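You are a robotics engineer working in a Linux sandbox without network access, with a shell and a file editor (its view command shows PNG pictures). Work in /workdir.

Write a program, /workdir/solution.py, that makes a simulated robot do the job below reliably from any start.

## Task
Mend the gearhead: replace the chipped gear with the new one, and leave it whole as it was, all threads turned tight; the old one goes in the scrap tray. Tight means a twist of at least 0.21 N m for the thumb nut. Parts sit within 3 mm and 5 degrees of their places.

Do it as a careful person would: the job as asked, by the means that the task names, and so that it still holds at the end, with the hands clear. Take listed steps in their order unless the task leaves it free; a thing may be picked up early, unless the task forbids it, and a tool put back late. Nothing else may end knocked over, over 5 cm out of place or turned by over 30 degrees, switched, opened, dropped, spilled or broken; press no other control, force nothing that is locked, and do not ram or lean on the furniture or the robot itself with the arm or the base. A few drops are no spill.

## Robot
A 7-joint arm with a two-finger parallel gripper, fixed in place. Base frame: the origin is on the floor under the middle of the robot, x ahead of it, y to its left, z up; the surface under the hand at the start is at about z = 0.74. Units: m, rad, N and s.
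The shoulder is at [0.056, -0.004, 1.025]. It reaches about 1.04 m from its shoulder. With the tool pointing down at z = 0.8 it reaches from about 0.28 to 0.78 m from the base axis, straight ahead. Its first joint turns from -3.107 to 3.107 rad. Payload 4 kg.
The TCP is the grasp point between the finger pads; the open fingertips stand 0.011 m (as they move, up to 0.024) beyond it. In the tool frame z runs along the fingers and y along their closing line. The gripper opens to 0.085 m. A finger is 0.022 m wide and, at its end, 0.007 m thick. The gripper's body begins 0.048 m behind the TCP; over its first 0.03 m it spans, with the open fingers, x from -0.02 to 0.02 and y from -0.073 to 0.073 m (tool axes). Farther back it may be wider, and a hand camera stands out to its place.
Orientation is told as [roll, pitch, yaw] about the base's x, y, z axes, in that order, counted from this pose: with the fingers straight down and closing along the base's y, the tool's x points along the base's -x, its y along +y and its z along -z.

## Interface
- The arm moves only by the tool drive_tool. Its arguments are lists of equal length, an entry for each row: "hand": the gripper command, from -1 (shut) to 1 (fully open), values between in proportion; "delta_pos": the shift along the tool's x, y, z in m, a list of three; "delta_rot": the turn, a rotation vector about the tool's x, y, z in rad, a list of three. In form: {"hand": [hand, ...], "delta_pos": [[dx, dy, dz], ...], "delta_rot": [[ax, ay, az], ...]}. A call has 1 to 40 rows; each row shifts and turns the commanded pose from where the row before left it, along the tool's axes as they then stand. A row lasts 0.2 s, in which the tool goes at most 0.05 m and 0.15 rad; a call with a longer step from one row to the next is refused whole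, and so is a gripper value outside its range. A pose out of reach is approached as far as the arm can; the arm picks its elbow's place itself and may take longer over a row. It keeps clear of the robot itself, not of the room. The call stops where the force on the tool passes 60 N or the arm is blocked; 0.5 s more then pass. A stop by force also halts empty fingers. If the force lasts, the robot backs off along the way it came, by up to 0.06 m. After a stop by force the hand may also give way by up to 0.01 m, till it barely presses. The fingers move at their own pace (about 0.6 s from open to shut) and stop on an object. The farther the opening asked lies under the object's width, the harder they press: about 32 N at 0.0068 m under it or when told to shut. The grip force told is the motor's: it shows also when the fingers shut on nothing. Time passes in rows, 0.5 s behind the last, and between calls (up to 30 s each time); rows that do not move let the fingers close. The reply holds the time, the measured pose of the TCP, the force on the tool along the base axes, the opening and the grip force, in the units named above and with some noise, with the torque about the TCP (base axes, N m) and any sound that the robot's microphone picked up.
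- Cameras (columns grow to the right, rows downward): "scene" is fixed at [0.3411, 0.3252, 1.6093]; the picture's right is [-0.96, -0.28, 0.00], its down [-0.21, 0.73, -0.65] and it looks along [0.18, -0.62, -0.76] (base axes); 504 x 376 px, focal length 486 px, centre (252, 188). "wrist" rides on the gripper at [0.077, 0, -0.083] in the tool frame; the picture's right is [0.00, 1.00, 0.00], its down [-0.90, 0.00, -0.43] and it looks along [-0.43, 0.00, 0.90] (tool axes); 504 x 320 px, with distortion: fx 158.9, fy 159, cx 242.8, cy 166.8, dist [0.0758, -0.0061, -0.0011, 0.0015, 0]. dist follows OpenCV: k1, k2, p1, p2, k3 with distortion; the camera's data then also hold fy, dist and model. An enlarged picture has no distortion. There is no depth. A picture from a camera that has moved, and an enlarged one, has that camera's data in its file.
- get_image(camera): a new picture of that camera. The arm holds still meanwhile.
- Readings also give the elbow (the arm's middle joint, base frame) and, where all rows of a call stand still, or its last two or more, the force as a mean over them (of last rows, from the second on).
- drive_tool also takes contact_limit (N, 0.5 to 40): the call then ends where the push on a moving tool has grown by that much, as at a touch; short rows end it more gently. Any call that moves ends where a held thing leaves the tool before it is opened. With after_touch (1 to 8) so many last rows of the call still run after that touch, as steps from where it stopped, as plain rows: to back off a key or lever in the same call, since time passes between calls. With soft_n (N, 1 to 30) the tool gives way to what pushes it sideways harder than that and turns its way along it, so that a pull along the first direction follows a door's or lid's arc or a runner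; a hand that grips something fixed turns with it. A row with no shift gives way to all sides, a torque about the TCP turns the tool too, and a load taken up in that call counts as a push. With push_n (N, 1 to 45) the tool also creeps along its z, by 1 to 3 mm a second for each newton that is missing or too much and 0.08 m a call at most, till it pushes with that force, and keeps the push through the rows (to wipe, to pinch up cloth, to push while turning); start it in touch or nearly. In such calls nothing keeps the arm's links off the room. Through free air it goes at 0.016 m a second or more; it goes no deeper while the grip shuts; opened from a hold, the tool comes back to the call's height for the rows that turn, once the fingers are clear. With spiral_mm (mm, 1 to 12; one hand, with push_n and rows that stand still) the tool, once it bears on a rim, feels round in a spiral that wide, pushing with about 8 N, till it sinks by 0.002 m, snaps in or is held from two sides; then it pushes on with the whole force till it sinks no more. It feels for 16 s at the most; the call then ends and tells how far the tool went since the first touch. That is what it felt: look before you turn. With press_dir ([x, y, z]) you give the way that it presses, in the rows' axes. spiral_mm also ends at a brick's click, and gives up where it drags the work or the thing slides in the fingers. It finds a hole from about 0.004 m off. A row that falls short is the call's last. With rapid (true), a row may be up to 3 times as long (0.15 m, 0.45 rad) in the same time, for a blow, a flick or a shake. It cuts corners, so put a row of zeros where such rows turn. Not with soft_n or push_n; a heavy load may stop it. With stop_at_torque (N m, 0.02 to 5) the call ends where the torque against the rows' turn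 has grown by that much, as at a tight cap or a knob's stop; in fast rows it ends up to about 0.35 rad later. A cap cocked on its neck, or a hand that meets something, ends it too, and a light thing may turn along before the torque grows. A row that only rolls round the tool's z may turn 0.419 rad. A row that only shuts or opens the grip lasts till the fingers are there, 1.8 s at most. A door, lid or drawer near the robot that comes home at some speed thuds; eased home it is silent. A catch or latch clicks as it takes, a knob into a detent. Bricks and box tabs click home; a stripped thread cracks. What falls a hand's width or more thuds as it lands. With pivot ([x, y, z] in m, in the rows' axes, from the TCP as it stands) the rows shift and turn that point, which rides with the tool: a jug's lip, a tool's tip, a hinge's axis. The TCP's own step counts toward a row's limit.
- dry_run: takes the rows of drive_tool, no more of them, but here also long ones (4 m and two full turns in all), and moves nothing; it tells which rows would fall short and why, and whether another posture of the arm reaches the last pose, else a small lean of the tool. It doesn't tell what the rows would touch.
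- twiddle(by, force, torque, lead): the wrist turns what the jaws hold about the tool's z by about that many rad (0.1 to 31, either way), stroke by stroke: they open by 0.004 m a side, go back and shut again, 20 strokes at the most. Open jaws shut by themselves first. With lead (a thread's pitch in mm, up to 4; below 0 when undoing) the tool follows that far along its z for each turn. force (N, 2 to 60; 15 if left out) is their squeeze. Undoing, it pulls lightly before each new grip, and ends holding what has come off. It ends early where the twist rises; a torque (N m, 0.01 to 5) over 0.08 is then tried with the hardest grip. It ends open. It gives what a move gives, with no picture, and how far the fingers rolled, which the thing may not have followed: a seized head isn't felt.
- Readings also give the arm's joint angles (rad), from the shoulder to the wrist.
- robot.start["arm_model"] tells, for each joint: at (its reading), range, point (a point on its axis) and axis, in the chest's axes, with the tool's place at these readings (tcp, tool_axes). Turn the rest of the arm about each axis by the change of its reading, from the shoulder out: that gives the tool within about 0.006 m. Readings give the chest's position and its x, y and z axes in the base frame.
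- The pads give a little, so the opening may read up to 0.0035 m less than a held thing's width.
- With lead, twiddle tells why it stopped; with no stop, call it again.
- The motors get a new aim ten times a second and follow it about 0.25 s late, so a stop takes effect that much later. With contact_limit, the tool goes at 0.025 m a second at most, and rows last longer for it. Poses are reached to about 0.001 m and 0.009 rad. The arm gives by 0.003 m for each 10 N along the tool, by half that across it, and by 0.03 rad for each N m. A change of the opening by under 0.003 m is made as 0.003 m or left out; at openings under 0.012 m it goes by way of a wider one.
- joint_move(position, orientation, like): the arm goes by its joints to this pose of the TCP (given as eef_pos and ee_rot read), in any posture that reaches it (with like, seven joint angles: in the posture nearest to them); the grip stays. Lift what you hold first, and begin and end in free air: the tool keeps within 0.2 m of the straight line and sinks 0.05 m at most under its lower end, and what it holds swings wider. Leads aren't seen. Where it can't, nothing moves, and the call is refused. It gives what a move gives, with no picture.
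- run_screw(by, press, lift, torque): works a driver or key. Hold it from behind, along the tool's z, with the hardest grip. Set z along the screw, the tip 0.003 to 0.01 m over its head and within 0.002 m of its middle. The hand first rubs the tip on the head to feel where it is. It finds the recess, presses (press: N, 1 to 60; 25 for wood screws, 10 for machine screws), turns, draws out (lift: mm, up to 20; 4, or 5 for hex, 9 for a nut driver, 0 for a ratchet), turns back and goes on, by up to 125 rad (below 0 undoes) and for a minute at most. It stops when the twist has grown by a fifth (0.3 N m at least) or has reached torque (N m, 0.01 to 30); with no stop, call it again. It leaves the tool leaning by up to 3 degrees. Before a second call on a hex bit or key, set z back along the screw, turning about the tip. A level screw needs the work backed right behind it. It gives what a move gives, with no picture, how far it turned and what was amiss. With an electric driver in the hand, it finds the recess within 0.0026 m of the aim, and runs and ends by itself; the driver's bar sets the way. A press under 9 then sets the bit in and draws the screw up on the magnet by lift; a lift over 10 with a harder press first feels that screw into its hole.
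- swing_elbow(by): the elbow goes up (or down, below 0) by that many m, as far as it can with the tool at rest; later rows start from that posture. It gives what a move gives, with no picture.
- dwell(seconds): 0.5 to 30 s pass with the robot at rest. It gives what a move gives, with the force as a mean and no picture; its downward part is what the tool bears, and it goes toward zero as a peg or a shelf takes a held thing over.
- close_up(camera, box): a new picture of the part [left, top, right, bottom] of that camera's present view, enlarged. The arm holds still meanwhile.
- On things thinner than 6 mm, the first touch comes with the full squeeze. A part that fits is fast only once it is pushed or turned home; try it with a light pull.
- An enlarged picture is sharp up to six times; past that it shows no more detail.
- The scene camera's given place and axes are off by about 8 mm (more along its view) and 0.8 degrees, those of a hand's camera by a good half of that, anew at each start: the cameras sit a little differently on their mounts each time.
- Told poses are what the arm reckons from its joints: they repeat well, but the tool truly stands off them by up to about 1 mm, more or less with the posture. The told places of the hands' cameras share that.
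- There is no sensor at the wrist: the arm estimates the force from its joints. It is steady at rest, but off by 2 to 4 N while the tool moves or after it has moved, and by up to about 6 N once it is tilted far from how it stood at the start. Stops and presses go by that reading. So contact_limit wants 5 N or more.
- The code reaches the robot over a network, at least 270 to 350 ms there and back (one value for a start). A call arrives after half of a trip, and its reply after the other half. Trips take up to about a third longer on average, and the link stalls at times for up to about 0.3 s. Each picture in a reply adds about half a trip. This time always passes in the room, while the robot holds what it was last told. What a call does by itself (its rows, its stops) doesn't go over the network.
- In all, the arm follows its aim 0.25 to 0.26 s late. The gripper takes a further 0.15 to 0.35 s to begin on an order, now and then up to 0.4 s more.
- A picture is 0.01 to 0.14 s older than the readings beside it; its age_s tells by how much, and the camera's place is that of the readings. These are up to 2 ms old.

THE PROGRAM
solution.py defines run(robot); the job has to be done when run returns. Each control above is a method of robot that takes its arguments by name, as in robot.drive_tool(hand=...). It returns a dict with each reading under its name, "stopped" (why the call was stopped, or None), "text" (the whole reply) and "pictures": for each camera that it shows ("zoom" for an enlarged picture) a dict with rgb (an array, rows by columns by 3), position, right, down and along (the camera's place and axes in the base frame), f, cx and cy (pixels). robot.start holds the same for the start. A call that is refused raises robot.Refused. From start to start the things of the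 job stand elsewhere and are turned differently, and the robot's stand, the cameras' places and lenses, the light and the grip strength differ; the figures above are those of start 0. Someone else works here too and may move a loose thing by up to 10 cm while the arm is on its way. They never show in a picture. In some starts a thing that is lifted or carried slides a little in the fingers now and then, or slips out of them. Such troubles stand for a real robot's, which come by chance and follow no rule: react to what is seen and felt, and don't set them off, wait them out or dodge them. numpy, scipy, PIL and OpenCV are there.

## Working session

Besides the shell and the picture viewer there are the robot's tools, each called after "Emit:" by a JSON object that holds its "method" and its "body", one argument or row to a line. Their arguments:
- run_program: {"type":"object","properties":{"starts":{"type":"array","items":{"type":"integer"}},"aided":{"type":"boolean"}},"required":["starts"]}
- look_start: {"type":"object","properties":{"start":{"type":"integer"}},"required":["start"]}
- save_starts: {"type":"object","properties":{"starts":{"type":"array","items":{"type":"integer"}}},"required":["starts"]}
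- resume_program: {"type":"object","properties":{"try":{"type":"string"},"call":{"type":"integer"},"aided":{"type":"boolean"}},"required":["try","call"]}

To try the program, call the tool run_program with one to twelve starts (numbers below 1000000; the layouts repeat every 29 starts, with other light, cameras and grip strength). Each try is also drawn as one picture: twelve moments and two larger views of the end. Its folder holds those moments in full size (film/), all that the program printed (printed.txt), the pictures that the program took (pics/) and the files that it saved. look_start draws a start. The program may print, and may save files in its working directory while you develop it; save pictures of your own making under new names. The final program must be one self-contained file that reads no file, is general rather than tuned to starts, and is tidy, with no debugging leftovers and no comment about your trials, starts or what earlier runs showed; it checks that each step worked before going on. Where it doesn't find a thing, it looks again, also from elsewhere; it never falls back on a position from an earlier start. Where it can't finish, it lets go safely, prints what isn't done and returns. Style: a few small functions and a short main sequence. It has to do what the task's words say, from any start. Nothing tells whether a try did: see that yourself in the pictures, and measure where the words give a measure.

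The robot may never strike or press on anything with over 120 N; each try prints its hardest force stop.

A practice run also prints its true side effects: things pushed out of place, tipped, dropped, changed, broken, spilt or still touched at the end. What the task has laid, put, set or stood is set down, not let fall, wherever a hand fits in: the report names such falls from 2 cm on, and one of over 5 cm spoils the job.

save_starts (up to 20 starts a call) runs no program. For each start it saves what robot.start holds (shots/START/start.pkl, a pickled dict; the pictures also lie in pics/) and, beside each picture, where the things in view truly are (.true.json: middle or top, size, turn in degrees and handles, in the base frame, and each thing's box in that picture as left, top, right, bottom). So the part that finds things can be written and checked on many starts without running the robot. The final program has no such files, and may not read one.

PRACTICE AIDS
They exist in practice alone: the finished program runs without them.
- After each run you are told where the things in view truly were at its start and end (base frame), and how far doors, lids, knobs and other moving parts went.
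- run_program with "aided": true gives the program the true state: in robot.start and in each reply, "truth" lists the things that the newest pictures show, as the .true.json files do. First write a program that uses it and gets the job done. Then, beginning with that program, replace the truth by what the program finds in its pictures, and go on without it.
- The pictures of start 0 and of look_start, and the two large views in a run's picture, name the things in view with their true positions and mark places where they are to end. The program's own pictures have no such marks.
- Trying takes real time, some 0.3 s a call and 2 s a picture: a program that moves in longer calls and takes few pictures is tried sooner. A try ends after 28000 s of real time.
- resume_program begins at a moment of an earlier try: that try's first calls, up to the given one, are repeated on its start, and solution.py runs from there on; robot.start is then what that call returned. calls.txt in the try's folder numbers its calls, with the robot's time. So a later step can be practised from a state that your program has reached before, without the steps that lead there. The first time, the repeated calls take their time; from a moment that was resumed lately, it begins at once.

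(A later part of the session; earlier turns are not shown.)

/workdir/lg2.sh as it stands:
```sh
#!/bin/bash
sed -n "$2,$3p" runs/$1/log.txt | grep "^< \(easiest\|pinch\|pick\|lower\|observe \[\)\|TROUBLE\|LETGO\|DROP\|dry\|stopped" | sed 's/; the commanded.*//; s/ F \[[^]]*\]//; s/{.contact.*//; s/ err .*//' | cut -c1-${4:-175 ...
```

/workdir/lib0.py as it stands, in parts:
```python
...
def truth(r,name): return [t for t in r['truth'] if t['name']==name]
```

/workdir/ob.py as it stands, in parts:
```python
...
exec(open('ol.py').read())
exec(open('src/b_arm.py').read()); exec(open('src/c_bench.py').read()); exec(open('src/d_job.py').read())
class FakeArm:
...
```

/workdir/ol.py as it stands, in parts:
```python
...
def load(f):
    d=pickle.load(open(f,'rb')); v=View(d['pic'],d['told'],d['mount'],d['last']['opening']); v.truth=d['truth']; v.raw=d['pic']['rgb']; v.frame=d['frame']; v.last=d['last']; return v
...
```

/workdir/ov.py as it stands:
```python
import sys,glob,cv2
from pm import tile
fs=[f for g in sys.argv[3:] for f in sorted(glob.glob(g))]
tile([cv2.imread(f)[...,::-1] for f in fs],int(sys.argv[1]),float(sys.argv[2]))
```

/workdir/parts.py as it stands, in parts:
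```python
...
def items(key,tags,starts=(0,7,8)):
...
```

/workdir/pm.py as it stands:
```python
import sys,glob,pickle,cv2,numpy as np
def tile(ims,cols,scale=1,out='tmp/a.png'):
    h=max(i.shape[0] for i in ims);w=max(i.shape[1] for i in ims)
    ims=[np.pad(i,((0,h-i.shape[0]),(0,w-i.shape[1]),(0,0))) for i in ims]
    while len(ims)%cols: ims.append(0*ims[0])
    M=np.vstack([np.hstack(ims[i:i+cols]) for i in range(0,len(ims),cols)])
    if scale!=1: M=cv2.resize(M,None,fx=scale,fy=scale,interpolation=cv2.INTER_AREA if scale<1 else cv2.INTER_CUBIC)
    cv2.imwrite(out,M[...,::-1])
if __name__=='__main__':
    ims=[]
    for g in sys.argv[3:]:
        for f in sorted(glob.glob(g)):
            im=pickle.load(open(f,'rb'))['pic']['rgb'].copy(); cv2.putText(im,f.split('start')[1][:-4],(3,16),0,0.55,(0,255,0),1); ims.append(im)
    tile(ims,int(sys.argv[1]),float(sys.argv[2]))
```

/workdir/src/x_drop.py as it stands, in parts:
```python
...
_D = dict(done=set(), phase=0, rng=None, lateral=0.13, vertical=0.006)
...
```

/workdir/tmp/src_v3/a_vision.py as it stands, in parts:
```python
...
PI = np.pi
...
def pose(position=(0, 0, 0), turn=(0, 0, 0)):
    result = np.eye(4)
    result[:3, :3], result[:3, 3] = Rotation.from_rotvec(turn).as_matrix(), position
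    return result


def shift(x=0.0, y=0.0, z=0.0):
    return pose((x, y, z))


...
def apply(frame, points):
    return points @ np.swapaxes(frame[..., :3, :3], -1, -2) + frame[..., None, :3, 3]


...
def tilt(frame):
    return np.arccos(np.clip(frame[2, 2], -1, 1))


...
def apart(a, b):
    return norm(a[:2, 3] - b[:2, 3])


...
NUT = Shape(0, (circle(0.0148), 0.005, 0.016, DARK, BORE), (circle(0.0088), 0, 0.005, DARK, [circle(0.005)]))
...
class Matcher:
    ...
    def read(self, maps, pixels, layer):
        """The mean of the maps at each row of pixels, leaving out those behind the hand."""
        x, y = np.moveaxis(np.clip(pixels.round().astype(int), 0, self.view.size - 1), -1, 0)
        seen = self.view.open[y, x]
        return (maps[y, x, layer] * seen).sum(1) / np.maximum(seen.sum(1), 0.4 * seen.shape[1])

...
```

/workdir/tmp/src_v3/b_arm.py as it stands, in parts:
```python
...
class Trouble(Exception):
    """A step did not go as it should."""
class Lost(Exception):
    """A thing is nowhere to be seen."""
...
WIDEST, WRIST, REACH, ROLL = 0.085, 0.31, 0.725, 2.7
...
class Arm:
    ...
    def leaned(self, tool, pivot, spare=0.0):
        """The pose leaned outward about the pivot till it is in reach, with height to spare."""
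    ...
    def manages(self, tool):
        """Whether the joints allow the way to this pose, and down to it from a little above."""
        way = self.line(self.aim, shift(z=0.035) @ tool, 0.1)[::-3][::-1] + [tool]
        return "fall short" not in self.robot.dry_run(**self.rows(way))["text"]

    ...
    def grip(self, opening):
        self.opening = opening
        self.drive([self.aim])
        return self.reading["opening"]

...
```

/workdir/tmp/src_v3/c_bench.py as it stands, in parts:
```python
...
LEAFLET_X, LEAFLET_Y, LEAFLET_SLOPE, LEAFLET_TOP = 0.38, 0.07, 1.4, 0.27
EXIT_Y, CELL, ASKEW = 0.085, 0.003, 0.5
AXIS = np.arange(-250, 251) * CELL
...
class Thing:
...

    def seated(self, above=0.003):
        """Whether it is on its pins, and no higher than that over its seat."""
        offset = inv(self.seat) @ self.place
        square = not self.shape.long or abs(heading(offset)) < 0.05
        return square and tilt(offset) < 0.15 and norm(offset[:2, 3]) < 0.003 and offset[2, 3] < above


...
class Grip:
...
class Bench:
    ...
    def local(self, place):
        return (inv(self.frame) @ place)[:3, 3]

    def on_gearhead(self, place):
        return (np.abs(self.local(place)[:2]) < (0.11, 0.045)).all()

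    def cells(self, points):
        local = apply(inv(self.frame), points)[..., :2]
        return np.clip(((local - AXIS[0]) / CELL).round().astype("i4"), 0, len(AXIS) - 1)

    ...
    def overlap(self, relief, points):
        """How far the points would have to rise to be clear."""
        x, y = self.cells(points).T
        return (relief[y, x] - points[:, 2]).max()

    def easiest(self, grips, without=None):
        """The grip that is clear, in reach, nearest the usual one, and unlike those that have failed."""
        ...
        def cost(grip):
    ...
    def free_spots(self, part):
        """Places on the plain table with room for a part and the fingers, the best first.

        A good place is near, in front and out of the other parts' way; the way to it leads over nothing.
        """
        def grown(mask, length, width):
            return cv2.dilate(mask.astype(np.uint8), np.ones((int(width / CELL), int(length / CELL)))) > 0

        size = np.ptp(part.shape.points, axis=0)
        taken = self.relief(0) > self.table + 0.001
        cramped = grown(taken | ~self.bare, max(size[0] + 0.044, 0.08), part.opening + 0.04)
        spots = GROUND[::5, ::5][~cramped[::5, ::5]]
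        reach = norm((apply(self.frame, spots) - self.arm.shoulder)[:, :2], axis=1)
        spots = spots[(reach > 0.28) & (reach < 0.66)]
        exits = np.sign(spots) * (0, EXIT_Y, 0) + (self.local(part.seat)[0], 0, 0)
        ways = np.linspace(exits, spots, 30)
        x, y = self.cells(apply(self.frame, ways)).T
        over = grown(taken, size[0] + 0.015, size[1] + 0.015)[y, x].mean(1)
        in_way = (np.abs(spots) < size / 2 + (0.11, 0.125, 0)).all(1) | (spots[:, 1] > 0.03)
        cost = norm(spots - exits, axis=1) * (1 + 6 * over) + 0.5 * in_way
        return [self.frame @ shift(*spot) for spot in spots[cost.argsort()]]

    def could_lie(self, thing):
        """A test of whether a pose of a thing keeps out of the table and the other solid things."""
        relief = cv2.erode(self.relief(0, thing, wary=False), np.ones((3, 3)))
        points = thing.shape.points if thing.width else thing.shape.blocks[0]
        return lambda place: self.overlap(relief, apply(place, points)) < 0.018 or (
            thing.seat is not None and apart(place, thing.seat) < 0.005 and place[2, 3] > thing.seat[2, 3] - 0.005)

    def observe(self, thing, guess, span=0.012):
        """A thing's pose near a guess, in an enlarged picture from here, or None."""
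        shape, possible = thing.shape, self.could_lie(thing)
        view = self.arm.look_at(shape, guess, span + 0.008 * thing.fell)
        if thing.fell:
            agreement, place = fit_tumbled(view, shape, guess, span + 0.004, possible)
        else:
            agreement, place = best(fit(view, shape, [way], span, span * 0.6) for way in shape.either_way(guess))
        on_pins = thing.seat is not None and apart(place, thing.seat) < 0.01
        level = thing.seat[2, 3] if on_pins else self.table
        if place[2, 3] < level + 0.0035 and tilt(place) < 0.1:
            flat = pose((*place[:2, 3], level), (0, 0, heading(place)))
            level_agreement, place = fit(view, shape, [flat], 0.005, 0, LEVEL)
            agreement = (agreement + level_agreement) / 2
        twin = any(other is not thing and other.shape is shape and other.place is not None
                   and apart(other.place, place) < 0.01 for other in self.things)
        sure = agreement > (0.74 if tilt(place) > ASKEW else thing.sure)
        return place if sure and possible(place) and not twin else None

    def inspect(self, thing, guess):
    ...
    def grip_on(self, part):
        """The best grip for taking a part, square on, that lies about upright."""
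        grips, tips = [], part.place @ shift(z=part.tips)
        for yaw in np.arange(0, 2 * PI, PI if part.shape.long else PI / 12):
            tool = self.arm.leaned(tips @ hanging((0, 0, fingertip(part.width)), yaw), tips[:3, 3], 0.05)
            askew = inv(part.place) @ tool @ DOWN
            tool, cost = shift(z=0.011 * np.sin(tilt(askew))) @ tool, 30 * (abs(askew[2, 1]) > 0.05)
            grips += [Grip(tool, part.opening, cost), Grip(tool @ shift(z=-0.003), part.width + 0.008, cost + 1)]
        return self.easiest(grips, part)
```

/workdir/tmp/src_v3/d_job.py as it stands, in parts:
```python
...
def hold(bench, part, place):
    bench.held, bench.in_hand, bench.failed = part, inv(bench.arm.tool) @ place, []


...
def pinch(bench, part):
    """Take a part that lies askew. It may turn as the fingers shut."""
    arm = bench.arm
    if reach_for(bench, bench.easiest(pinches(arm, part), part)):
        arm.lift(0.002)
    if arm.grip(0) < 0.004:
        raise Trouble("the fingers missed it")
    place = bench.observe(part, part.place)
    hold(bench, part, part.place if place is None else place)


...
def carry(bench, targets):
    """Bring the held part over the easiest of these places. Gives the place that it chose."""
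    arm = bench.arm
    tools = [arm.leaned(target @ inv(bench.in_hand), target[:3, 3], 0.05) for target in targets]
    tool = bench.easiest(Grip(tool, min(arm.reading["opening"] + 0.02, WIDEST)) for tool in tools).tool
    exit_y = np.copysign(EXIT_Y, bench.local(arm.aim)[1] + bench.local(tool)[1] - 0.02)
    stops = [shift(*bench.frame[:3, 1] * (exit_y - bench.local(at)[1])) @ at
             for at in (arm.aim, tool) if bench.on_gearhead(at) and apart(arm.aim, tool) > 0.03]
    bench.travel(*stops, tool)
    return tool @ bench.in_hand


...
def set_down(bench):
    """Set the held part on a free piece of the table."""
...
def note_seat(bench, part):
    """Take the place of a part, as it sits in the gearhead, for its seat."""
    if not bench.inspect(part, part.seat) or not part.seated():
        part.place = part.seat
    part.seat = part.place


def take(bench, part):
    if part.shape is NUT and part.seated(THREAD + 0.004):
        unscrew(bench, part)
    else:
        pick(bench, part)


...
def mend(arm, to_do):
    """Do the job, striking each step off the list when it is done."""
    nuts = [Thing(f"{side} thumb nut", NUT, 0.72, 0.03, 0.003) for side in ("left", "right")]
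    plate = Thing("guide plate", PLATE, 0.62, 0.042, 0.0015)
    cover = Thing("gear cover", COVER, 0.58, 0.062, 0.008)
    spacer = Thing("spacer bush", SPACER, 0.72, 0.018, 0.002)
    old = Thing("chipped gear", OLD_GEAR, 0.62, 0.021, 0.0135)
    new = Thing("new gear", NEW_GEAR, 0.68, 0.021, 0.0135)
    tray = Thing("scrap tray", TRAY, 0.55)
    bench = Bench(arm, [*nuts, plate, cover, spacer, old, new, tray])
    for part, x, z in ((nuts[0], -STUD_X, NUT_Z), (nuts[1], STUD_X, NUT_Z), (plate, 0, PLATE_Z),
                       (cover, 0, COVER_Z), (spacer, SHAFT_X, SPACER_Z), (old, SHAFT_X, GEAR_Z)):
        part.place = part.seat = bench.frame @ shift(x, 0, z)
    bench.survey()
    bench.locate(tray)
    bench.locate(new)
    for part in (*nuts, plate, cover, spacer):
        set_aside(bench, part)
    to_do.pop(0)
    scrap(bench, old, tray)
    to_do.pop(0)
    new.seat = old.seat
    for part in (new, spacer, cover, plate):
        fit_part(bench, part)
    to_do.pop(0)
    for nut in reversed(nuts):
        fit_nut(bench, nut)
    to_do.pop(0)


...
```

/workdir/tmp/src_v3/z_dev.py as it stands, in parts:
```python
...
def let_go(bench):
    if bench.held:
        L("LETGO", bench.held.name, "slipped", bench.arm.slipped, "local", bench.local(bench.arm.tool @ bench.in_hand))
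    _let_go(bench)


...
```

```bash
cd /workdir && sed -n '1044,1200p' runs/016_start147/log.txt | grep "FIT\|guesses \[" | cut -c1-200 | head -24; echo; ./lg2.sh 016_start153 1052 1300; echo; for s in 147 153 157 158; do grep -B3 "fell short" runs/016_start$s/log.txt | grep "#" | sed 's/ F \[[^]]*\]//' | cut -c1-330; done
```

```text
   FIT chipped gear 0.03 [0.4179 -0.0752 0.7328] yaw -84.1 tilt 4.2 | truth [ 0.379 -0.051] foot 0.728 yaw -119.0 tilt 134 err [ 38.9 -24.2] tumbled cpu 0.7
   FIT chipped gear 0.03 [0.4186 -0.0801 0.7393] yaw -84.9 tilt 0.0 | truth [ 0.379 -0.051] foot 0.728 yaw -119.0 tilt 134 err [ 39.6 -29.1] cpu 0.1
< guesses ['[0.3799 -0.0503 0.7790] yaw 0.0 tilt 144.0', '[0.3685 -0.0396 0.7524] yaw 54.8 tilt 36.0', '[0.3859 -0.0372 0.7632] yaw 0.0 tilt 126.0', '[0.3882 -0.0695 0.7791] yaw -151.9 tilt 108.0', '[
   FIT chipped gear 0.68 [0.3777 -0.0426 0.7567] yaw -1.3 tilt 133.6 | truth [ 0.379 -0.051] foot 0.728 yaw -119.0 tilt 134 err [-1.3  8.4] tumbled cpu 9.3
   FIT chipped gear 0.67 [0.3777 -0.0426 0.7568] yaw -1.3 tilt 133.7 | truth [ 0.379 -0.051] foot 0.728 yaw -119.0 tilt 134 err [-1.3  8.4] tumbled cpu 7.8
   FIT chipped gear 0.70 [0.3778 -0.0427 0.7570] yaw -1.4 tilt 133.6 | truth [ 0.379 -0.051] foot 0.728 yaw -119.0 tilt 134 err [-1.2  8.3] tumbled cpu 6.0
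   FIT chipped gear 0.47 [0.3760 -0.0409 0.7483] yaw -2.3 tilt 136.5 | truth [ 0.379 -0.051] foot 0.728 yaw -119.0 tilt 134 err [-3.  10.1] tumbled cpu 7.9
   FIT chipped gear 0.68 [0.3777 -0.0426 0.7566] yaw -1.3 tilt 133.5 | truth [ 0.379 -0.051] foot 0.728 yaw -119.0 tilt 134 err [-1.3  8.4] tumbled cpu 8.2
< guesses ['[0.3799 -0.0443 0.7635] yaw 0.0 tilt 144.0', '[0.3976 -0.0484 0.7679] yaw -113.6 tilt 36.0', '[0.3748 -0.0639 0.7636] yaw -169.2 tilt 108.0', '[0.3639 -0.0406 0.7573] yaw 81.0 tilt 54.0', 
   FIT chipped gear 0.85 [0.3781 -0.0433 0.7599] yaw -1.3 tilt 133.6 | truth [ 0.379 -0.051] foot 0.728 yaw -119.0 tilt 134 err [-0.9  7.7] tumbled cpu 11.8
   FIT chipped gear 0.83 [0.3781 -0.0433 0.7600] yaw -1.3 tilt 133.9 | truth [ 0.379 -0.051] foot 0.728 yaw -119.0 tilt 134 err [-0.9  7.7] tumbled cpu 7.3
   FIT chipped gear 0.84 [0.3779 -0.0433 0.7597] yaw -1.2 tilt 133.7 | truth [ 0.379 -0.051] foot 0.728 yaw -119.0 tilt 134 err [-1.1  7.7] tumbled cpu 8.0
   FIT chipped gear 0.85 [0.3782 -0.0433 0.7602] yaw -1.4 tilt 133.6 | truth [ 0.379 -0.051] foot 0.728 yaw -119.0 tilt 134 err [-0.8  7.7] tumbled cpu 7.8
   FIT chipped gear 0.84 [0.3781 -0.0432 0.7597] yaw -1.3 tilt 133.6 | truth [ 0.379 -0.051] foot 0.728 yaw -119.0 tilt 134 err [-0.9  7.8] tumbled cpu 9.3
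   FIT chipped gear 0.83 [0.3779 -0.0433 0.7593] yaw -1.2 tilt 133.7 | truth [ 0.379 -0.051] foot 0.728 yaw -119.0 tilt 134 err [-1.1  7.7] tumbled cpu 10.9
   FIT chipped gear 0.65 [0.3784 -0.0414 0.7604] yaw -1.3 tilt 133.6 | truth [ 0.379 -0.051] foot 0.728 yaw -119.0 tilt 134 err [-0.6  9.6] tumbled cpu 5.3
   FIT chipped gear 0.66 [0.3785 -0.0416 0.7611] yaw -1.3 tilt 133.6 | truth [ 0.379 -0.051] foot 0.728 yaw -119.0 tilt 134 err [-0.5  9.4] tumbled cpu 6.1
   FIT chipped gear 0.41 [0.3769 -0.0357 0.7492] yaw -0.6 tilt 135.1 | truth [ 0.379 -0.051] foot 0.728 yaw -119.0 tilt 134 err [-2.1 15.3] tumbled cpu 6.8
   FIT chipped gear 0.63 [0.3783 -0.0418 0.7613] yaw -1.3 tilt 133.7 | truth [ 0.379 -0.051] foot 0.728 yaw -119.0 tilt 134 err [-0.7  9.2] tumbled cpu 5.7
   FIT chipped gear 0.67 [0.3782 -0.0418 0.7611] yaw -1.3 tilt 133.6 | truth [ 0.379 -0.051] foot 0.728 yaw -119.0 tilt 134 err [-0.8  9.2] tumbled cpu 4.2
   FIT chipped gear 0.64 [0.3783 -0.0418 0.7613] yaw -1.4 tilt 133.7 | truth [ 0.379 -0.051] foot 0.728 yaw -119.0 tilt 134 err [-0.7  9.2] tumbled cpu 4.3
< guesses ['[0.3786 -0.0447 0.7635] yaw 27.4 tilt 144.0', '[0.3714 -0.0624 0.7632] yaw 141.7 tilt 126.0', '[0.3650 -0.0409 0.7524] yaw 82.1 tilt 36.0', '[0.3949 -0.0381 0.7679] yaw -86.2 tilt 36.0']
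   FIT chipped gear 0.79 [0.3782 -0.0431 0.7607] yaw -1.3 tilt 133.9 | truth [ 0.379 -0.051] foot 0.728 yaw -119.0 tilt 134 err [-0.8  7.9] tumbled cpu 9.9
   FIT chipped gear 0.77 [0.3782 -0.0431 0.7607] yaw -1.3 tilt 133.8 | truth [ 0.379 -0.051] foot 0.728 yaw -119.0 tilt 134 err [-0.8  7.9] tumbled cpu 7.6

DROP chipped gear at [-0.0088 -0.017   0.07  ] call 435
< carry TROUBLE DROPPED
< put TROUBLE DROPPED
LETGO chipped gear slipped True local [-0.0089 -0.0331  0.0696]
< observe [0.3041 -0.4806 0.7943] yaw 2.6 tilt 178.9| truth [ 0.303 -0.479] foot 0.774 yaw 70.0 tilt 180
< observe [0.3040 -0.4807 0.7945] yaw -64.8 tilt 178.7| truth [ 0.303 -0.479] foot 0.774 yaw 70.0 tilt 180
< observe [0.3040 -0.4807 0.7947] yaw 2.6 tilt 178.9| truth [ 0.303 -0.479] foot 0.774 yaw 70.0 tilt 180
< observe [0.3042 -0.4805 0.7938] yaw 2.6 tilt 179.1| truth [ 0.303 -0.479] foot 0.774 yaw 70.0 tilt 180
< observe [0.3041 -0.4806 0.7943] yaw -177.3 tilt 179.0| truth [ 0.303 -0.479] foot 0.774 yaw 70.0 tilt 180
< observe [0.3037 -0.4807 0.7963] yaw 2.5 tilt 179.0| truth [ 0.303 -0.479] foot 0.774 yaw 70.0 tilt 180
< observe [0.1262 -0.7072 0.7391] yaw -152.1 tilt 0.0| truth [ 0.127 -0.706] foot 0 yaw -152.0 tilt None
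< easiest [ 0.2974 -0.4845  0.8032] lean 0.55 open 0.061 cost 13.2
< pinch in hand [0.0022 0.0002 -0.0099] yaw -32.8 tilt 147.5 at [0.3037 -0.4807 0.7963] yaw 2.5 tilt 179.0 | truth [ 0.303 -0.48 ] foot 0.774 yaw 69.0 tilt 180
< easiest [ 0.0437 -0.537   0.7702] lean 0.71 open 0.064 cost 0.0
  #462 drive 21 t 1776.7 [0.0438, -0.5362, 0.7739] [-0.182, 0.686, -1.328] o 0.044 g 44.2 j7 -2.714 
< lower True over 0.0018
< locate TROUBLE the arm fell short of its aim
< observe [0.0234 -0.5090 0.7626] yaw 103.4 tilt 179.1| truth [ 0.024 -0.506] foot 0.74 yaw -32.0 tilt 180
< observe [0.1264 -0.7069 0.7391] yaw -152.1 tilt 0.0| truth [ 0.127 -0.706] foot 0 yaw -152.0 tilt None
< easiest [ 0.0179 -0.5139  0.7695] lean 0.55 open 0.061 cost 13.3
< pinch in hand [0.0026 0.0005 -0.0101] yaw 65.9 tilt 147.6 at [0.0234 -0.5090 0.7626] yaw 103.4 tilt 179.1 | truth [ 0.025 -0.507] foot 0.74 yaw -32.0 tilt 180
< easiest [ 0.4368 -0.5272  0.7689] lean 1.00 open 0.064 cost 0.0
  #483 drive 14 t 1837.2 [0.4384, -0.5285, 0.7709] [-0.028, 0.999, 1.152] o 0.0444 g 43.3 j7 -2.138 
< lower True over 0.0020
< observe [0.4255 -0.5333 0.7566] yaw -24.4 tilt 90.2| truth [ 0.421 -0.541] foot 0.734 yaw -25.0 tilt 90
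< observe [0.4251 -0.5329 0.7590] yaw -24.4 tilt 91.8| truth [ 0.421 -0.541] foot 0.734 yaw -25.0 tilt 90
< observe [0.4260 -0.5338 0.7565] yaw -24.9 tilt 89.3| truth [ 0.421 -0.541] foot 0.734 yaw -25.0 tilt 90
< observe [0.4258 -0.5337 0.7560] yaw -24.7 tilt 89.4| truth [ 0.421 -0.541] foot 0.734 yaw -25.0 tilt 90
< observe [0.4259 -0.5337 0.7573] yaw -24.6 tilt 89.4| truth [ 0.421 -0.541] foot 0.734 yaw -25.0 tilt 90
< observe [0.4259 -0.5338 0.7576] yaw -24.6 tilt 89.2| truth [ 0.421 -0.541] foot 0.734 yaw -25.0 tilt 90
< observe [0.4258 -0.5337 0.7561] yaw -24.6 tilt 89.4| truth [ 0.421 -0.541] foot 0.734 yaw -25.0 tilt 90

  #348 drive 4 t 1680.5 [0.508, 0.2617, 0.8468] [0.002, 0.002, -2.065] o 0.0273 g 36.7 j7 -0.016 {'contact_limit': 20}  
  #349 drive 40 t 1687.3 [0.4083, -0.1252, 0.8905] [0.637, 0.103, -1.711] o 0.0273 g 36.5 j7 0.051   ['out of reach, approached as far as the arm can: row 27 (row 27: joint 4 at its end (1 is at the shoulder); short by 0.009 m and 0.017 rad)']
  #465 drive 3 t 1781.5 [0.0528, -0.5515, 0.797] [-0.183, 0.675, -1.326] o 0.0848 g 0.2 j7 -2.833   ['out of reach, approached as far as the arm can: row 1 (row 1: joint 6 at its end (1 is at the shoulder); short by 0.009 m and 0.017 rad)']
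  #233 drive 7 t 709.6 [0.5876, -0.2488, 0.8827] [-0.091, 0.881, 0.518] o 0.0852 g 0.2 j7 -2.147   ['out of reach, approached as far as the arm can: row 2 (row 2: joint 6 at its end (1 is at the shoulder); short by 0.009 m and 0.0 rad)']
  #234 drive 1 t 710.6 [0.5875, -0.2488, 0.8825] [-0.091, 0.883, 0.518] o 0.0852 g 0.1 j7 -2.147   
  #235 drive 6 t 712.2 [0.5853, -0.2486, 0.9091] [-0.102, 0.876, 0.52] o 0.0852 g 0.0 j7 -2.119   ['out of reach, approached as far as the arm can: row 4 (row 4: joint 6 at its end (1 is at the shoulder); short by 0.01 m and 0.0 rad)']
  #301 drive 8 t 1285.2 [0.593, -0.2445, 0.8648] [0.499, -0.14, 0.85] o 0.0852 g 0.0 j7 -1.813   ['out of reach, approached as far as the arm can: row 7 (row 7: joint 6 at its end (1 is at the shoulder); short by 0.01 m and 0.0 rad)']
  #309 drive 5 t 1037.6 [0.297, -0.3576, 0.8506] [-0.667, -0.005, 0.848] o 0.0274 g 31.5 j7 2.768 {'contact_limit': 20}  
  #310 drive 13 t 1042.3 [0.4607, -0.2373, 0.8358] [0.841, 0.002, 0.739] o 0.0274 g 32.1 j7 1.487   ['out of reach, approached as far as the arm can: row 12 (row 12: joint 6 at its end (1 is at the shoulder); short by 0.003 m and 0.017 rad)']
  #312 dry would fall short: row 9, 10, 11 (row 9: joint 4 at its end (1 is at the shoulder); short by 0.008 m and 0.332 rad; no cl
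  #313 drive 3 t 1044.1 [0.4615, -0.2359, 0.836] [0.858, 0.002, 0.737] o 0.0274 g 32.0 j7 1.401   ['out of reach, approached as far as the arm can: row 1 (row 1: joint 6 at its end (1 is at the shoulder); short by 0.005 m and 0.035 rad)']
```

```bash
cd /workdir && cat > t9.py <<'EOF'
import glob,re,sys,numpy as np,pickle,collections
out=collections.defaultdict(list)
for run in sorted(glob.glob(sys.argv[1])):
    z=None;n=None
    for l in open(run+'/log.txt'):
        m=re.match(r'\s+#\d+ drive \d+ t \S+ \[\S+ \S+ (\S+)\].* g (\S+)',l)
        if m: z=float(m[1]); g=float(m[2])
        m=re.match(r'\s+#(\d+) close_up',l)
        if m: n=int(m[1])
        m=re.match(r'\s+FIT (.*?) ([\d.]+) \[(\S+) (\S+) (\S+)\] yaw (\S+) tilt (\S+) (?:\| truth.* tilt (\S+) err \[\s*(\S+)\s+(\S+?)\s*\])?.*tumbled',l)
        if m and float(m[7])>28:
            name=m[1]; ok=m[8] is not None and np.hypot(float(m[9]),float(m[10]))<(35 if 'cover' in name else 16) and (abs(float(m[8])-float(m[7]))<12 or ('spacer' in name or 'plate' in name) and abs(180-float(m[8])-float(m[7]))<12)
            out[name,'far' if z>1.0 else 'hand' if g>10 else 'near',ok].append((float(m[2]),run[-3:]+'/%d'%n))
for k in sorted(out):
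    v=sorted(out[k],reverse=not k[2]); print(k,len(v),' '.join('%.2f(%s)'%x for x in v[:7]))
EOF
python3 t9.py 'runs/01[56]_*'
```

```text
('chipped gear', 'far', False) 15 0.57(153/522) 0.55(158/393) 0.49(153/543) 0.49(153/542) 0.47(153/541) 0.46(153/539) 0.45(153/506)
('chipped gear', 'far', True) 44 0.41(147/462) 0.47(147/423) 0.57(153/521) 0.57(153/526) 0.58(153/524) 0.58(153/525) 0.59(153/544)
('chipped gear', 'hand', True) 2 0.67(153/478) 0.70(153/458)
('chipped gear', 'near', np.False_) 1 0.29(158/389)
('chipped gear', 'near', True) 21 0.41(147/438) 0.61(153/500) 0.62(153/514) 0.62(153/518) 0.63(147/440) 0.63(153/512) 0.64(147/444)
('gear cover', 'far', np.False_) 57 0.85(153/253) 0.83(148/212) 0.78(150/253) 0.76(155/238) 0.76(151/431) 0.74(151/421) 0.73(158/299)
('gear cover', 'far', True) 30 0.56(157/309) 0.65(157/313) 0.70(157/282) 0.70(157/337) 0.75(147/331) 0.78(157/286) 0.78(157/343)
('gear cover', 'hand', np.False_) 32 0.87(152/352) 0.86(157/325) 0.83(157/351) 0.83(157/294) 0.81(150/347) 0.81(148/323) 0.81(148/221)
('gear cover', 'hand', True) 22 0.60(152/227) 0.72(158/306) 0.79(151/256) 0.79(157/250) 0.81(152/270) 0.82(151/236) 0.83(152/333)
('gear cover', 'near', np.False_) 44 0.86(148/335) 0.85(150/257) 0.85(148/352) 0.85(148/301) 0.85(148/267) 0.85(148/250) 0.85(148/216)
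('gear cover', 'near', True) 36 0.11(151/224) 0.64(157/334) 0.70(152/342) 0.71(157/306) 0.72(157/279) 0.73(147/334) 0.74(151/231)
('spacer bush', 'far', np.False_) 11 0.74(153/372) 0.68(158/346) 0.64(151/315) 0.61(158/344) 0.56(151/316) 0.55(158/345) 0.55(153/371)
('spacer bush', 'far', True) 2 0.78(153/367) 0.82(153/368)
('spacer bush', 'hand', True) 4 0.93(153/380) 0.97(147/384) 0.98(153/394) 1.00(153/408)
('spacer bush', 'near', False) 3 0.59(153/364) 0.57(158/340) 0.52(151/308)
('spacer bush', 'near', True) 4 0.89(147/379) 0.90(153/389) 0.94(153/403) 0.97(153/374)
('thumb nut', 'far', np.False_) 80 0.61(145/135) 0.61(145/111) 0.61(145/107) 0.60(146/177) 0.60(145/137) 0.60(145/123) 0.60(145/108)
('thumb nut', 'far', True) 33 0.66(121/119) 0.76(158/232) 0.83(147/172) 0.85(121/122) 0.85(153/105) 0.85(158/231) 0.86(121/118)
('thumb nut', 'hand', np.False_) 1 0.75(158/241)
('thumb nut', 'hand', True) 9 0.92(158/216) 0.97(158/113) 0.98(153/113) 0.98(155/185) 0.99(121/129) 1.00(121/143) 1.00(150/129)
('thumb nut', 'near', np.False_) 6 0.56(145/102) 0.54(153/97) 0.43(158/200) 0.31(155/170) 0.28(158/98) 0.00(158/226)
('thumb nut', 'near', True) 11 0.46(121/115) 0.75(158/210) 0.93(121/124) 0.93(158/236) 0.94(153/107) 0.95(150/124) 0.96(158/122)
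```

```bash
cd /workdir && python3 ov.py 4 0.75 runs/016_start153/o0{500,521,522}.png runs/016_start147/o0440.png runs/016_start152/o0352.png runs/016_start157/o0{325,351,294,334,306}.png runs/016_start151/o0{224,431}.png runs/016_start153/o0{253,372}.png runs/016_start158/o0{241,299}.png
```

```text
(no output)
```

View /workdir/tmp/a.png

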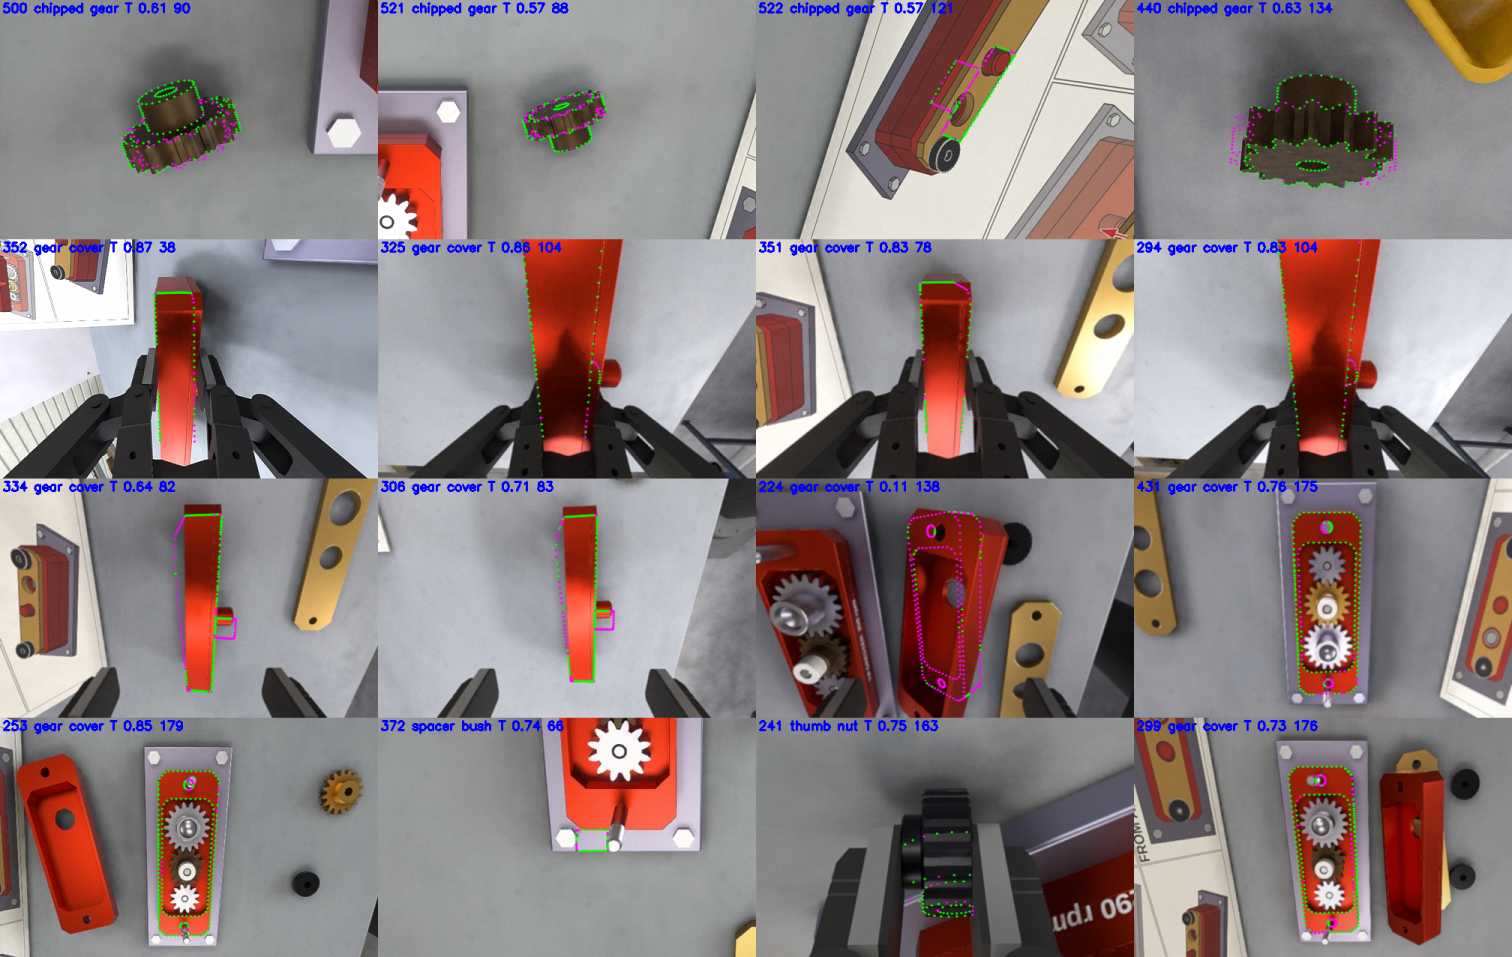

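```bash
cd /workdir && sed -i 's/if m and float(m\[7\])>28:/if m and float(m[7])>28 and not (len(sys.argv)>2 and "cover" in m[1] and float(m[7])>170):/' t9.py && python3 t9.py 'runs/01[56]_*' x | grep cover; python3 - <<'EOF'
import pickle
R=pickle.load(open('/workdir/tmp/t3.pkl','rb'))
for r in R: print(r[0])
EOF
```

```text
('gear cover', 'far', np.False_) 46 0.60(151/248) 0.59(153/254) 0.50(147/288) 0.47(153/318) 0.47(153/297) 0.47(151/228) 0.46(153/277)
('gear cover', 'far', True) 28 0.56(157/309) 0.65(157/313) 0.70(157/282) 0.70(157/337) 0.75(147/331) 0.78(157/286) 0.78(157/343)
('gear cover', 'hand', False) 5 0.87(152/352) 0.86(157/325) 0.83(157/351) 0.83(157/294) 0.46(151/216)
('gear cover', 'hand', True) 20 0.60(152/227) 0.72(158/306) 0.79(151/256) 0.79(157/250) 0.81(152/270) 0.82(151/236) 0.83(152/333)
('gear cover', 'near', np.False_) 14 0.73(147/328) 0.55(152/279) 0.53(152/260) 0.44(147/284) 0.42(157/259) 0.42(153/249) 0.35(153/314)
('gear cover', 'near', True) 34 0.11(151/224) 0.64(157/334) 0.70(152/342) 0.71(157/306) 0.72(157/279) 0.73(147/334) 0.74(151/231)
89/p0276 d gear old 0.55 new 0.83 tilt 24 true 24 err [ 3. -1. -5.]  5s
89/p0279 d gear old 0.82 new 0.84 tilt 24 true 24 err [ 3. -2. -8.]  5s
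89/p0283 d gear old 0.91 new 0.06 tilt 6 true None err   1s
89/p0285 d gear old 0.90 new 0.90 tilt 24 true 24 err [ 3. -1. -5.]  4s
89/p0309 d gear old 0.88 new 0.88 tilt 23 true 23 err [ 3. -1. -6.]  5s
89/p0364 d gear old 0.51 new 0.70 tilt 1 true 0 err [ 0. -2. -6.]  4s
89/p0367 d gear old 0.78 new 0.80 tilt 1 true 0 err [  0.  -2. -10.]  4s
89/p0373 d gear old 0.83 new 0.50 tilt 7 true 0 err [ -2.   3. -12.]  4s
89/p0384 d gear old 0.65 new 0.64 tilt 1 true 0 err [ 1. -1. -7.]  3s
91/p0228  plate old 0.51 new 0.90 tilt 4 true 170 err [-0.  1. -2.]  6s
91/p0231  plate old 0.81 new 0.89 tilt 4 true 170 err [-0.  2. -2.]  7s
91/p0260  cover old 0.23 new 0.35 tilt 159 true None err   8s
91/p0263  cover old 0.77 new 0.67 tilt 138 true 138 err [-4.  8.  4.]  20s
91/p0266  cover old 0.43 new 0.27 tilt 23 true None err   13s
91/p0269  cover old 0.39 new 0.70 tilt 138 true 138 err [-4.  8.  6.]  20s
91/p0274  cover old 0.53 new 0.58 tilt 168 true None err   14s
91/p0278  cover old 0.73 new 0.74 tilt 138 true 138 err [-3.  8.  6.]  26s
91/p0289  cover old 0.50 new 0.46 tilt 169 true None err   19s
91/p0292  cover old 0.77 new 0.77 tilt 138 true 138 err [-3.  7. -1.]  24s
91/p0295  cover old 0.47 new 0.54 tilt 74 true None err   12s
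91/p0298  cover old 0.80 new 0.81 tilt 138 true 138 err [-4.  6.  5.]  19s
91/p0309  cover old 0.22 new 0.27 tilt 112 true None err   10s
91/p0312  cover old 0.84 new 0.86 tilt 137 true 138 err [ 5. -6.  3.]  20s
91/p0318  cover old 0.85 new 0.85 tilt 137 true 138 err [ 4. -5.  5.]  20s
91/p0339  cover old 0.86 new 0.87 tilt 137 true 138 err [ 4. -5.  5.]  20s
92/p0195  cover old 0.84 new 0.82 tilt 180 true 0 err [ -0.  -0. -11.]  29s
92/p0242 d gear old 0.41 new 0.77 tilt 179 true 0 err [-0. -0. -6.]  5s
92/p0246 d gear old 0.87 new 0.87 tilt 1 true 0 err [ 1. -2. -7.]  5s
92/p0252 d gear old 0.88 new 0.88 tilt 1 true 0 err [-0. -0. -7.]  5s
92/p0273 d gear old 0.82 new 0.86 tilt 0 true 0 err [ 0. -0. -8.]  5s
92/p0294 d gear old 0.59 new 0.84 tilt 0 true 0 err [-0. -1. -7.]  5s
93/p0242 d gear old 0.17 new 0.12 tilt 7 true None err   1s
93/p0245 d gear old 0.80 new 0.79 tilt 2 true 0 err [ 0.  0. -7.]  4s
93/p0246 d gear old 0.91 new 0.39 tilt 121 true None err   2s
93/p0251 d gear old 0.83 new 0.83 tilt 1 true 0 err [ 0.  2. -6.]  4s
93/p0255 d gear old 0.86 new 0.86 tilt 0 true 0 err [ 0.  2. -6.]  5s
93/p0269 d gear old 0.44 new 0.85 tilt 1 true 0 err [-0.  0. -7.]  4s
93/p0271 d gear old 0.41 new 0.54 tilt 15 true None err   5s
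93/p0272 d gear old 0.79 new 0.62 tilt 86 true None err   3s
93/p0275 d gear old 0.85 new 0.85 tilt 1 true 0 err [-1.  2. -6.]  5s
93/p0296 d gear old 0.40 new 0.71 tilt 1 true 0 err [  0.  -0. -10.]  4s
93/p0310 d gear old 0.45 new 0.78 tilt 1 true 0 err [-1. -1. -7.]  3s
93/p0317 d gear old 0.83 new 0.90 tilt 1 true 0 err [ 0. -1. -8.]  5s
93/p0320 d gear old 0.90 new 0.09 tilt 6 true None err   1s
93/p0323 d gear old 0.19 new 0.63 tilt 75 true None err   1s
94/p0238 d gear old 0.19 new 0.61 tilt 64 true None err   2s
94/p0241 d gear old 0.32 new 0.50 tilt 88 true None err   4s
94/p0248 d gear old 0.91 new 0.40 tilt 90 true None err   1s
94/p0249 d gear old 0.50 new 0.48 tilt 23 true None err   1s
94/p0254 d gear old 0.22 new 0.10 tilt 18 true None err   1s
94/p0256 d gear old 0.08 new 0.11 tilt 10 true None err   1s
94/p0265 d gear old 0.61 new 0.62 tilt 86 true 85 err [  8.   3. -13.]  2s
94/p0267 d gear old 0.85 new 0.35 tilt 69 true 85 err [  4.   4. -11.]  4s
94/p0280 d gear old 0.80 new 0.34 tilt 70 true 85 err [  4.   5. -13.]  2s
94/p0294 d gear old 0.46 new 0.87 tilt 1 true 0 err [-0.  2. -7.]  4s
94/p0297 d gear old 0.40 new 0.77 tilt 1 true 0 err [ -1.   1. -10.]  4s
94/p0303 d gear old 0.88 new 0.85 tilt 1 true 0 err [-1.  1. -6.]  4s
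94/p0324 d gear old 0.39 new 0.74 tilt 0 true None err   3s
94/p0338 d gear old 0.79 new 0.83 tilt 0 true 0 err [-1.  1. -9.]  3s
94/p0344 d gear old 0.19 new 0.23 tilt 15 true None err   1s
94/p0347 d gear old 0.85 new 0.24 tilt 138 true None err   1s
94/p0348 d gear old 0.77 new 0.37 tilt 71 true None err   1s
94/p0350 d gear old 0.38 new 0.69 tilt 1 true 0 err [ -2.   1. -11.]  3s
94/p0353 d gear old 0.32 new 0.32 tilt 93 true None err   1s
94/p0355 d gear old 0.46 new 0.40 tilt 90 true None err   1s
95/p0240 d gear old 0.83 new 0.81 tilt 1 true 0 err [-0. -1. -6.]  4s
95/p0261 d gear old 0.47 new 0.22 tilt 36 true None err   1s
95/p0262 d gear old 0.74 new 0.72 tilt 1 true 0 err [  1.  -1. -11.]  4s
95/p0275 d gear old 0.80 new 0.77 tilt 1 true 0 err [  1.  -3. -11.]  4s
95/p0277 d gear old 0.80 new 0.10 tilt 6 true None err   1s
95/p0281 d gear old 0.35 new 0.13 tilt 10 true None err   1s
95/p0283 d gear old 0.47 new 0.12 tilt 55 true None err   1s
95/p0286 d gear old 0.87 new 0.67 tilt 179 true 0 err [ 0. -2. -5.]  4s
96/p0194  plate old 0.68 new 0.99 tilt 4 true 180 err [-2.  0.  1.]  6s
98/p0193  plate old 0.98 new 0.98 tilt 44 true 44 err [-3. -1.  0.]  6s
98/p0197  plate old 0.99 new 0.97 tilt 44 true 44 err [-2. -1.  0.]  6s
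98/p0211  plate old 0.43 new 0.96 tilt 87 true 90 err [-2. -2. -0.]  4s
98/p0214  plate old 0.42 new 0.98 tilt 90 true 90 err [-3. -1.  3.]  5s
98/p0216  plate old 0.79 new 0.45 tilt 104 true None err   4s
98/p0217  plate old 0.31 new 0.72 tilt 65 true None err   6s
```

```bash
cd /workdir && python3 - <<'EOF'
def sub(f,a,b):
    s=open(f).read(); assert s.count(a)==1,(f,a,s.count(a)); open(f,'w').write(s.replace(a,b))
B,C,D='src/b_arm.py','src/c_bench.py','src/d_job.py'
sub(B,'shift(z=0.035) @ tool, 0.1)','shift(z=0.06) @ tool, 0.1)')
sub(C,'EXIT_Y, CELL, ASKEW = 0.085, 0.003, 0.5','EXIT_X, EXIT_Y, CELL, ASKEW = 0.135, 0.085, 0.003, 0.5')
sub(C,'''        points = thing.shape.points if thing.width else thing.shape.blocks[0]
        return lambda place: self.overlap(relief, apply(place, points)) < 0.018 or (
            thing.seat is not None and apart(place, thing.seat) < 0.005 and place[2, 3] > thing.seat[2, 3] - 0.005)
''','''        points = thing.shape.points if thing.width else thing.shape.blocks[0]
        return lambda place: thing.on_pins(place) or self.overlap(relief, apply(place, points)) < 0.018
''')
sub(C,'''    def seated(self, above=0.003):
        """Whether it is on its pins, and no higher than that over its seat."""
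''','''    def on_pins(self, place):
        """Whether it would be upright in its seat or over it, in this place."""
        return (self.seat is not None and apart(place, self.seat) < 0.008 and tilt(place) < ASKEW
                and place[2, 3] > self.seat[2, 3] - 0.006)

    def seated(self, above=0.003):
        """Whether it is square on its pins, and no higher than that over its seat."""
''')
sub(C,'''        on_pins = thing.seat is not None and apart(place, thing.seat) < 0.01
        level = thing.seat[2, 3] if on_pins else self.table
''','''        level = thing.seat[2, 3] if thing.on_pins(place) else self.table
''')
sub(C,'''        sure = agreement > (0.74 if tilt(place) > ASKEW else thing.sure)
        return place if sure and possible(place) and not twin else None
''','''        return place if agreement > thing.sure and possible(place) and not twin else None
''')
sub(C,'''    def cells(self, points):''','''    def way_off(self, place, side):
        """The nearest point beside the gearhead (its axes): past its end, or else on this side."""
        x, y, _ = self.local(place)
        return np.array([np.copysign(EXIT_X, x), y, 0] if abs(x) > 0.06 else [x, np.copysign(EXIT_Y, side), 0])

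    def cells(self, points):''')
sub(C,'''        A good place is near, in front and out of the other parts' way; the way to it leads over nothing.
        """''','''        A good place is near, in front and out of the other parts' way; the way to it leads over nothing.
        A part that lies askew is put crosswise, which leaves the hand free to lean.
        """''')
sub(C,'''        cramped = grown(taken | ~self.bare, max(size[0] + 0.044, 0.08), part.opening + 0.04)
''','''        room = (max(size[0] + 0.044, 0.08), part.opening + 0.04)
        cramped = grown(taken | ~self.bare, *room[::-1 if part.fell else 1])
''')
sub(C,'''        exits = np.sign(spots) * (0, EXIT_Y, 0) + (self.local(part.seat)[0], 0, 0)
''','''        exits = np.where(spots[:, 1:2] > 0, self.way_off(part.seat, 1), self.way_off(part.seat, -1))
''')
sub(C,'''        return [self.frame @ shift(*spot) for spot in spots[cost.argsort()]]''','''        return [self.frame @ pose(spot, (0, 0, PI / 2 * part.fell)) for spot in spots[cost.argsort()]]''')
sub(C,'''            grips += [Grip(tool, part.opening, cost), Grip(tool @ shift(z=-0.003), part.width + 0.008, cost + 1)]
''','''            grips += [Grip(tool, part.opening, cost)]
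            grips += [Grip(tool @ shift(x, 0, -0.003), part.width + 0.008, cost + 1 + 50 * abs(x))
                      for x in (0, 0.006, -0.006)]
''')
sub(D,'''    """Take a part that lies askew. It may turn as the fingers shut."""
''','''    """Take a part that lies askew."""
''')
sub(D,'''    if arm.grip(0) < 0.004:
        raise Trouble("the fingers missed it")
    place = bench.observe(part, part.place)
    hold(bench, part, part.place if place is None else place)
''','''    body = apply(inv(arm.tool) @ part.place, part.shape.blocks[0])
    if arm.grip(0) < 0.75 * np.ptp(body[:, 1]):
        raise Trouble("it turned or slid away as the fingers shut")
    hold(bench, part, part.place)
''')
sub(D,'''    tools = [arm.leaned(target @ inv(bench.in_hand), target[:3, 3], 0.05) for target in targets]
    tool = bench.easiest(Grip(tool, min(arm.reading["opening"] + 0.02, WIDEST)) for tool in tools).tool
    exit_y = np.copysign(EXIT_Y, bench.local(arm.aim)[1] + bench.local(tool)[1] - 0.02)
    stops = [shift(*bench.frame[:3, 1] * (exit_y - bench.local(at)[1])) @ at
             for at in (arm.aim, tool) if bench.on_gearhead(at) and apart(arm.aim, tool) > 0.03]
''','''    tools = [arm.leaned(target @ inv(bench.in_hand), target[:3, 3], 0.05) for target in targets]
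    opening = min(arm.reading["opening"] + 0.02, WIDEST)
    tool = bench.easiest(Grip(tool, opening, 10 * tilt(inv(target) @ tool @ bench.in_hand))
                         for tool, target in zip(tools, targets)).tool
    side = bench.local(arm.aim)[1] + bench.local(tool)[1] - 0.02
    stops = [shift(*bench.frame[:2, :3] @ (bench.way_off(at, side) - bench.local(at))) @ at
             for at in (arm.aim, tool) if bench.on_gearhead(at) and apart(arm.aim, tool) > 0.03]
''')
sub(D,'PLATE, 0.62,','PLATE, 0.66,'); sub(D,'SPACER, 0.72,','SPACER, 0.75,'); sub(D,'OLD_GEAR, 0.62,','OLD_GEAR, 0.6,'); sub(D,'NEW_GEAR, 0.68,','NEW_GEAR, 0.66,')
EOF
grep -n "FIT" runs/015_*/log.txt | grep -v tumbled | python3 -c "
import sys,re,collections
" ; python3 - <<'EOF'
import glob,re,collections
# agreement in check_grip
o=collections.defaultdict(list)
for f in glob.glob('/workdir/runs/01[15]_*/log.txt'):
    inside=False
    for l in open(f):
        if l.startswith('> check_grip'): inside=True
        if l.startswith('< check_grip'): inside=False
        m=re.match(r'\s+FIT (.*?) ([\d.]+) ',l)
        if inside and m: o[m[1]].append(float(m[2]))
print({k:sorted(v)[:5] for k,v in o.items()})
EOF
```

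```text
{'spacer bush': [0.96, 0.98], 'thumb nut': [0.95, 0.97], 'guide plate': [0.88, 0.9, 0.91, 0.92, 0.92], 'gear cover': [0.61, 0.7, 0.8]}
```

```bash
cd /workdir && cat > src/x_nuts.py <<'EOF'


def set_aside(bench, part):
    if part.shape is not NUT:
        raise Lost("dev: done")
    note_seat(bench, part)
    take(bench, part)
    try:
        set_down(bench)
    except Trouble:
        let_go(bench)
    part.place = None


_D["lateral"], _D["vertical"] = 0.25, 0.0
EOF
./build.sh src/z_dev.py src/x_drop.py src/x_nuts.py
```

```text
1597 solution.py
```

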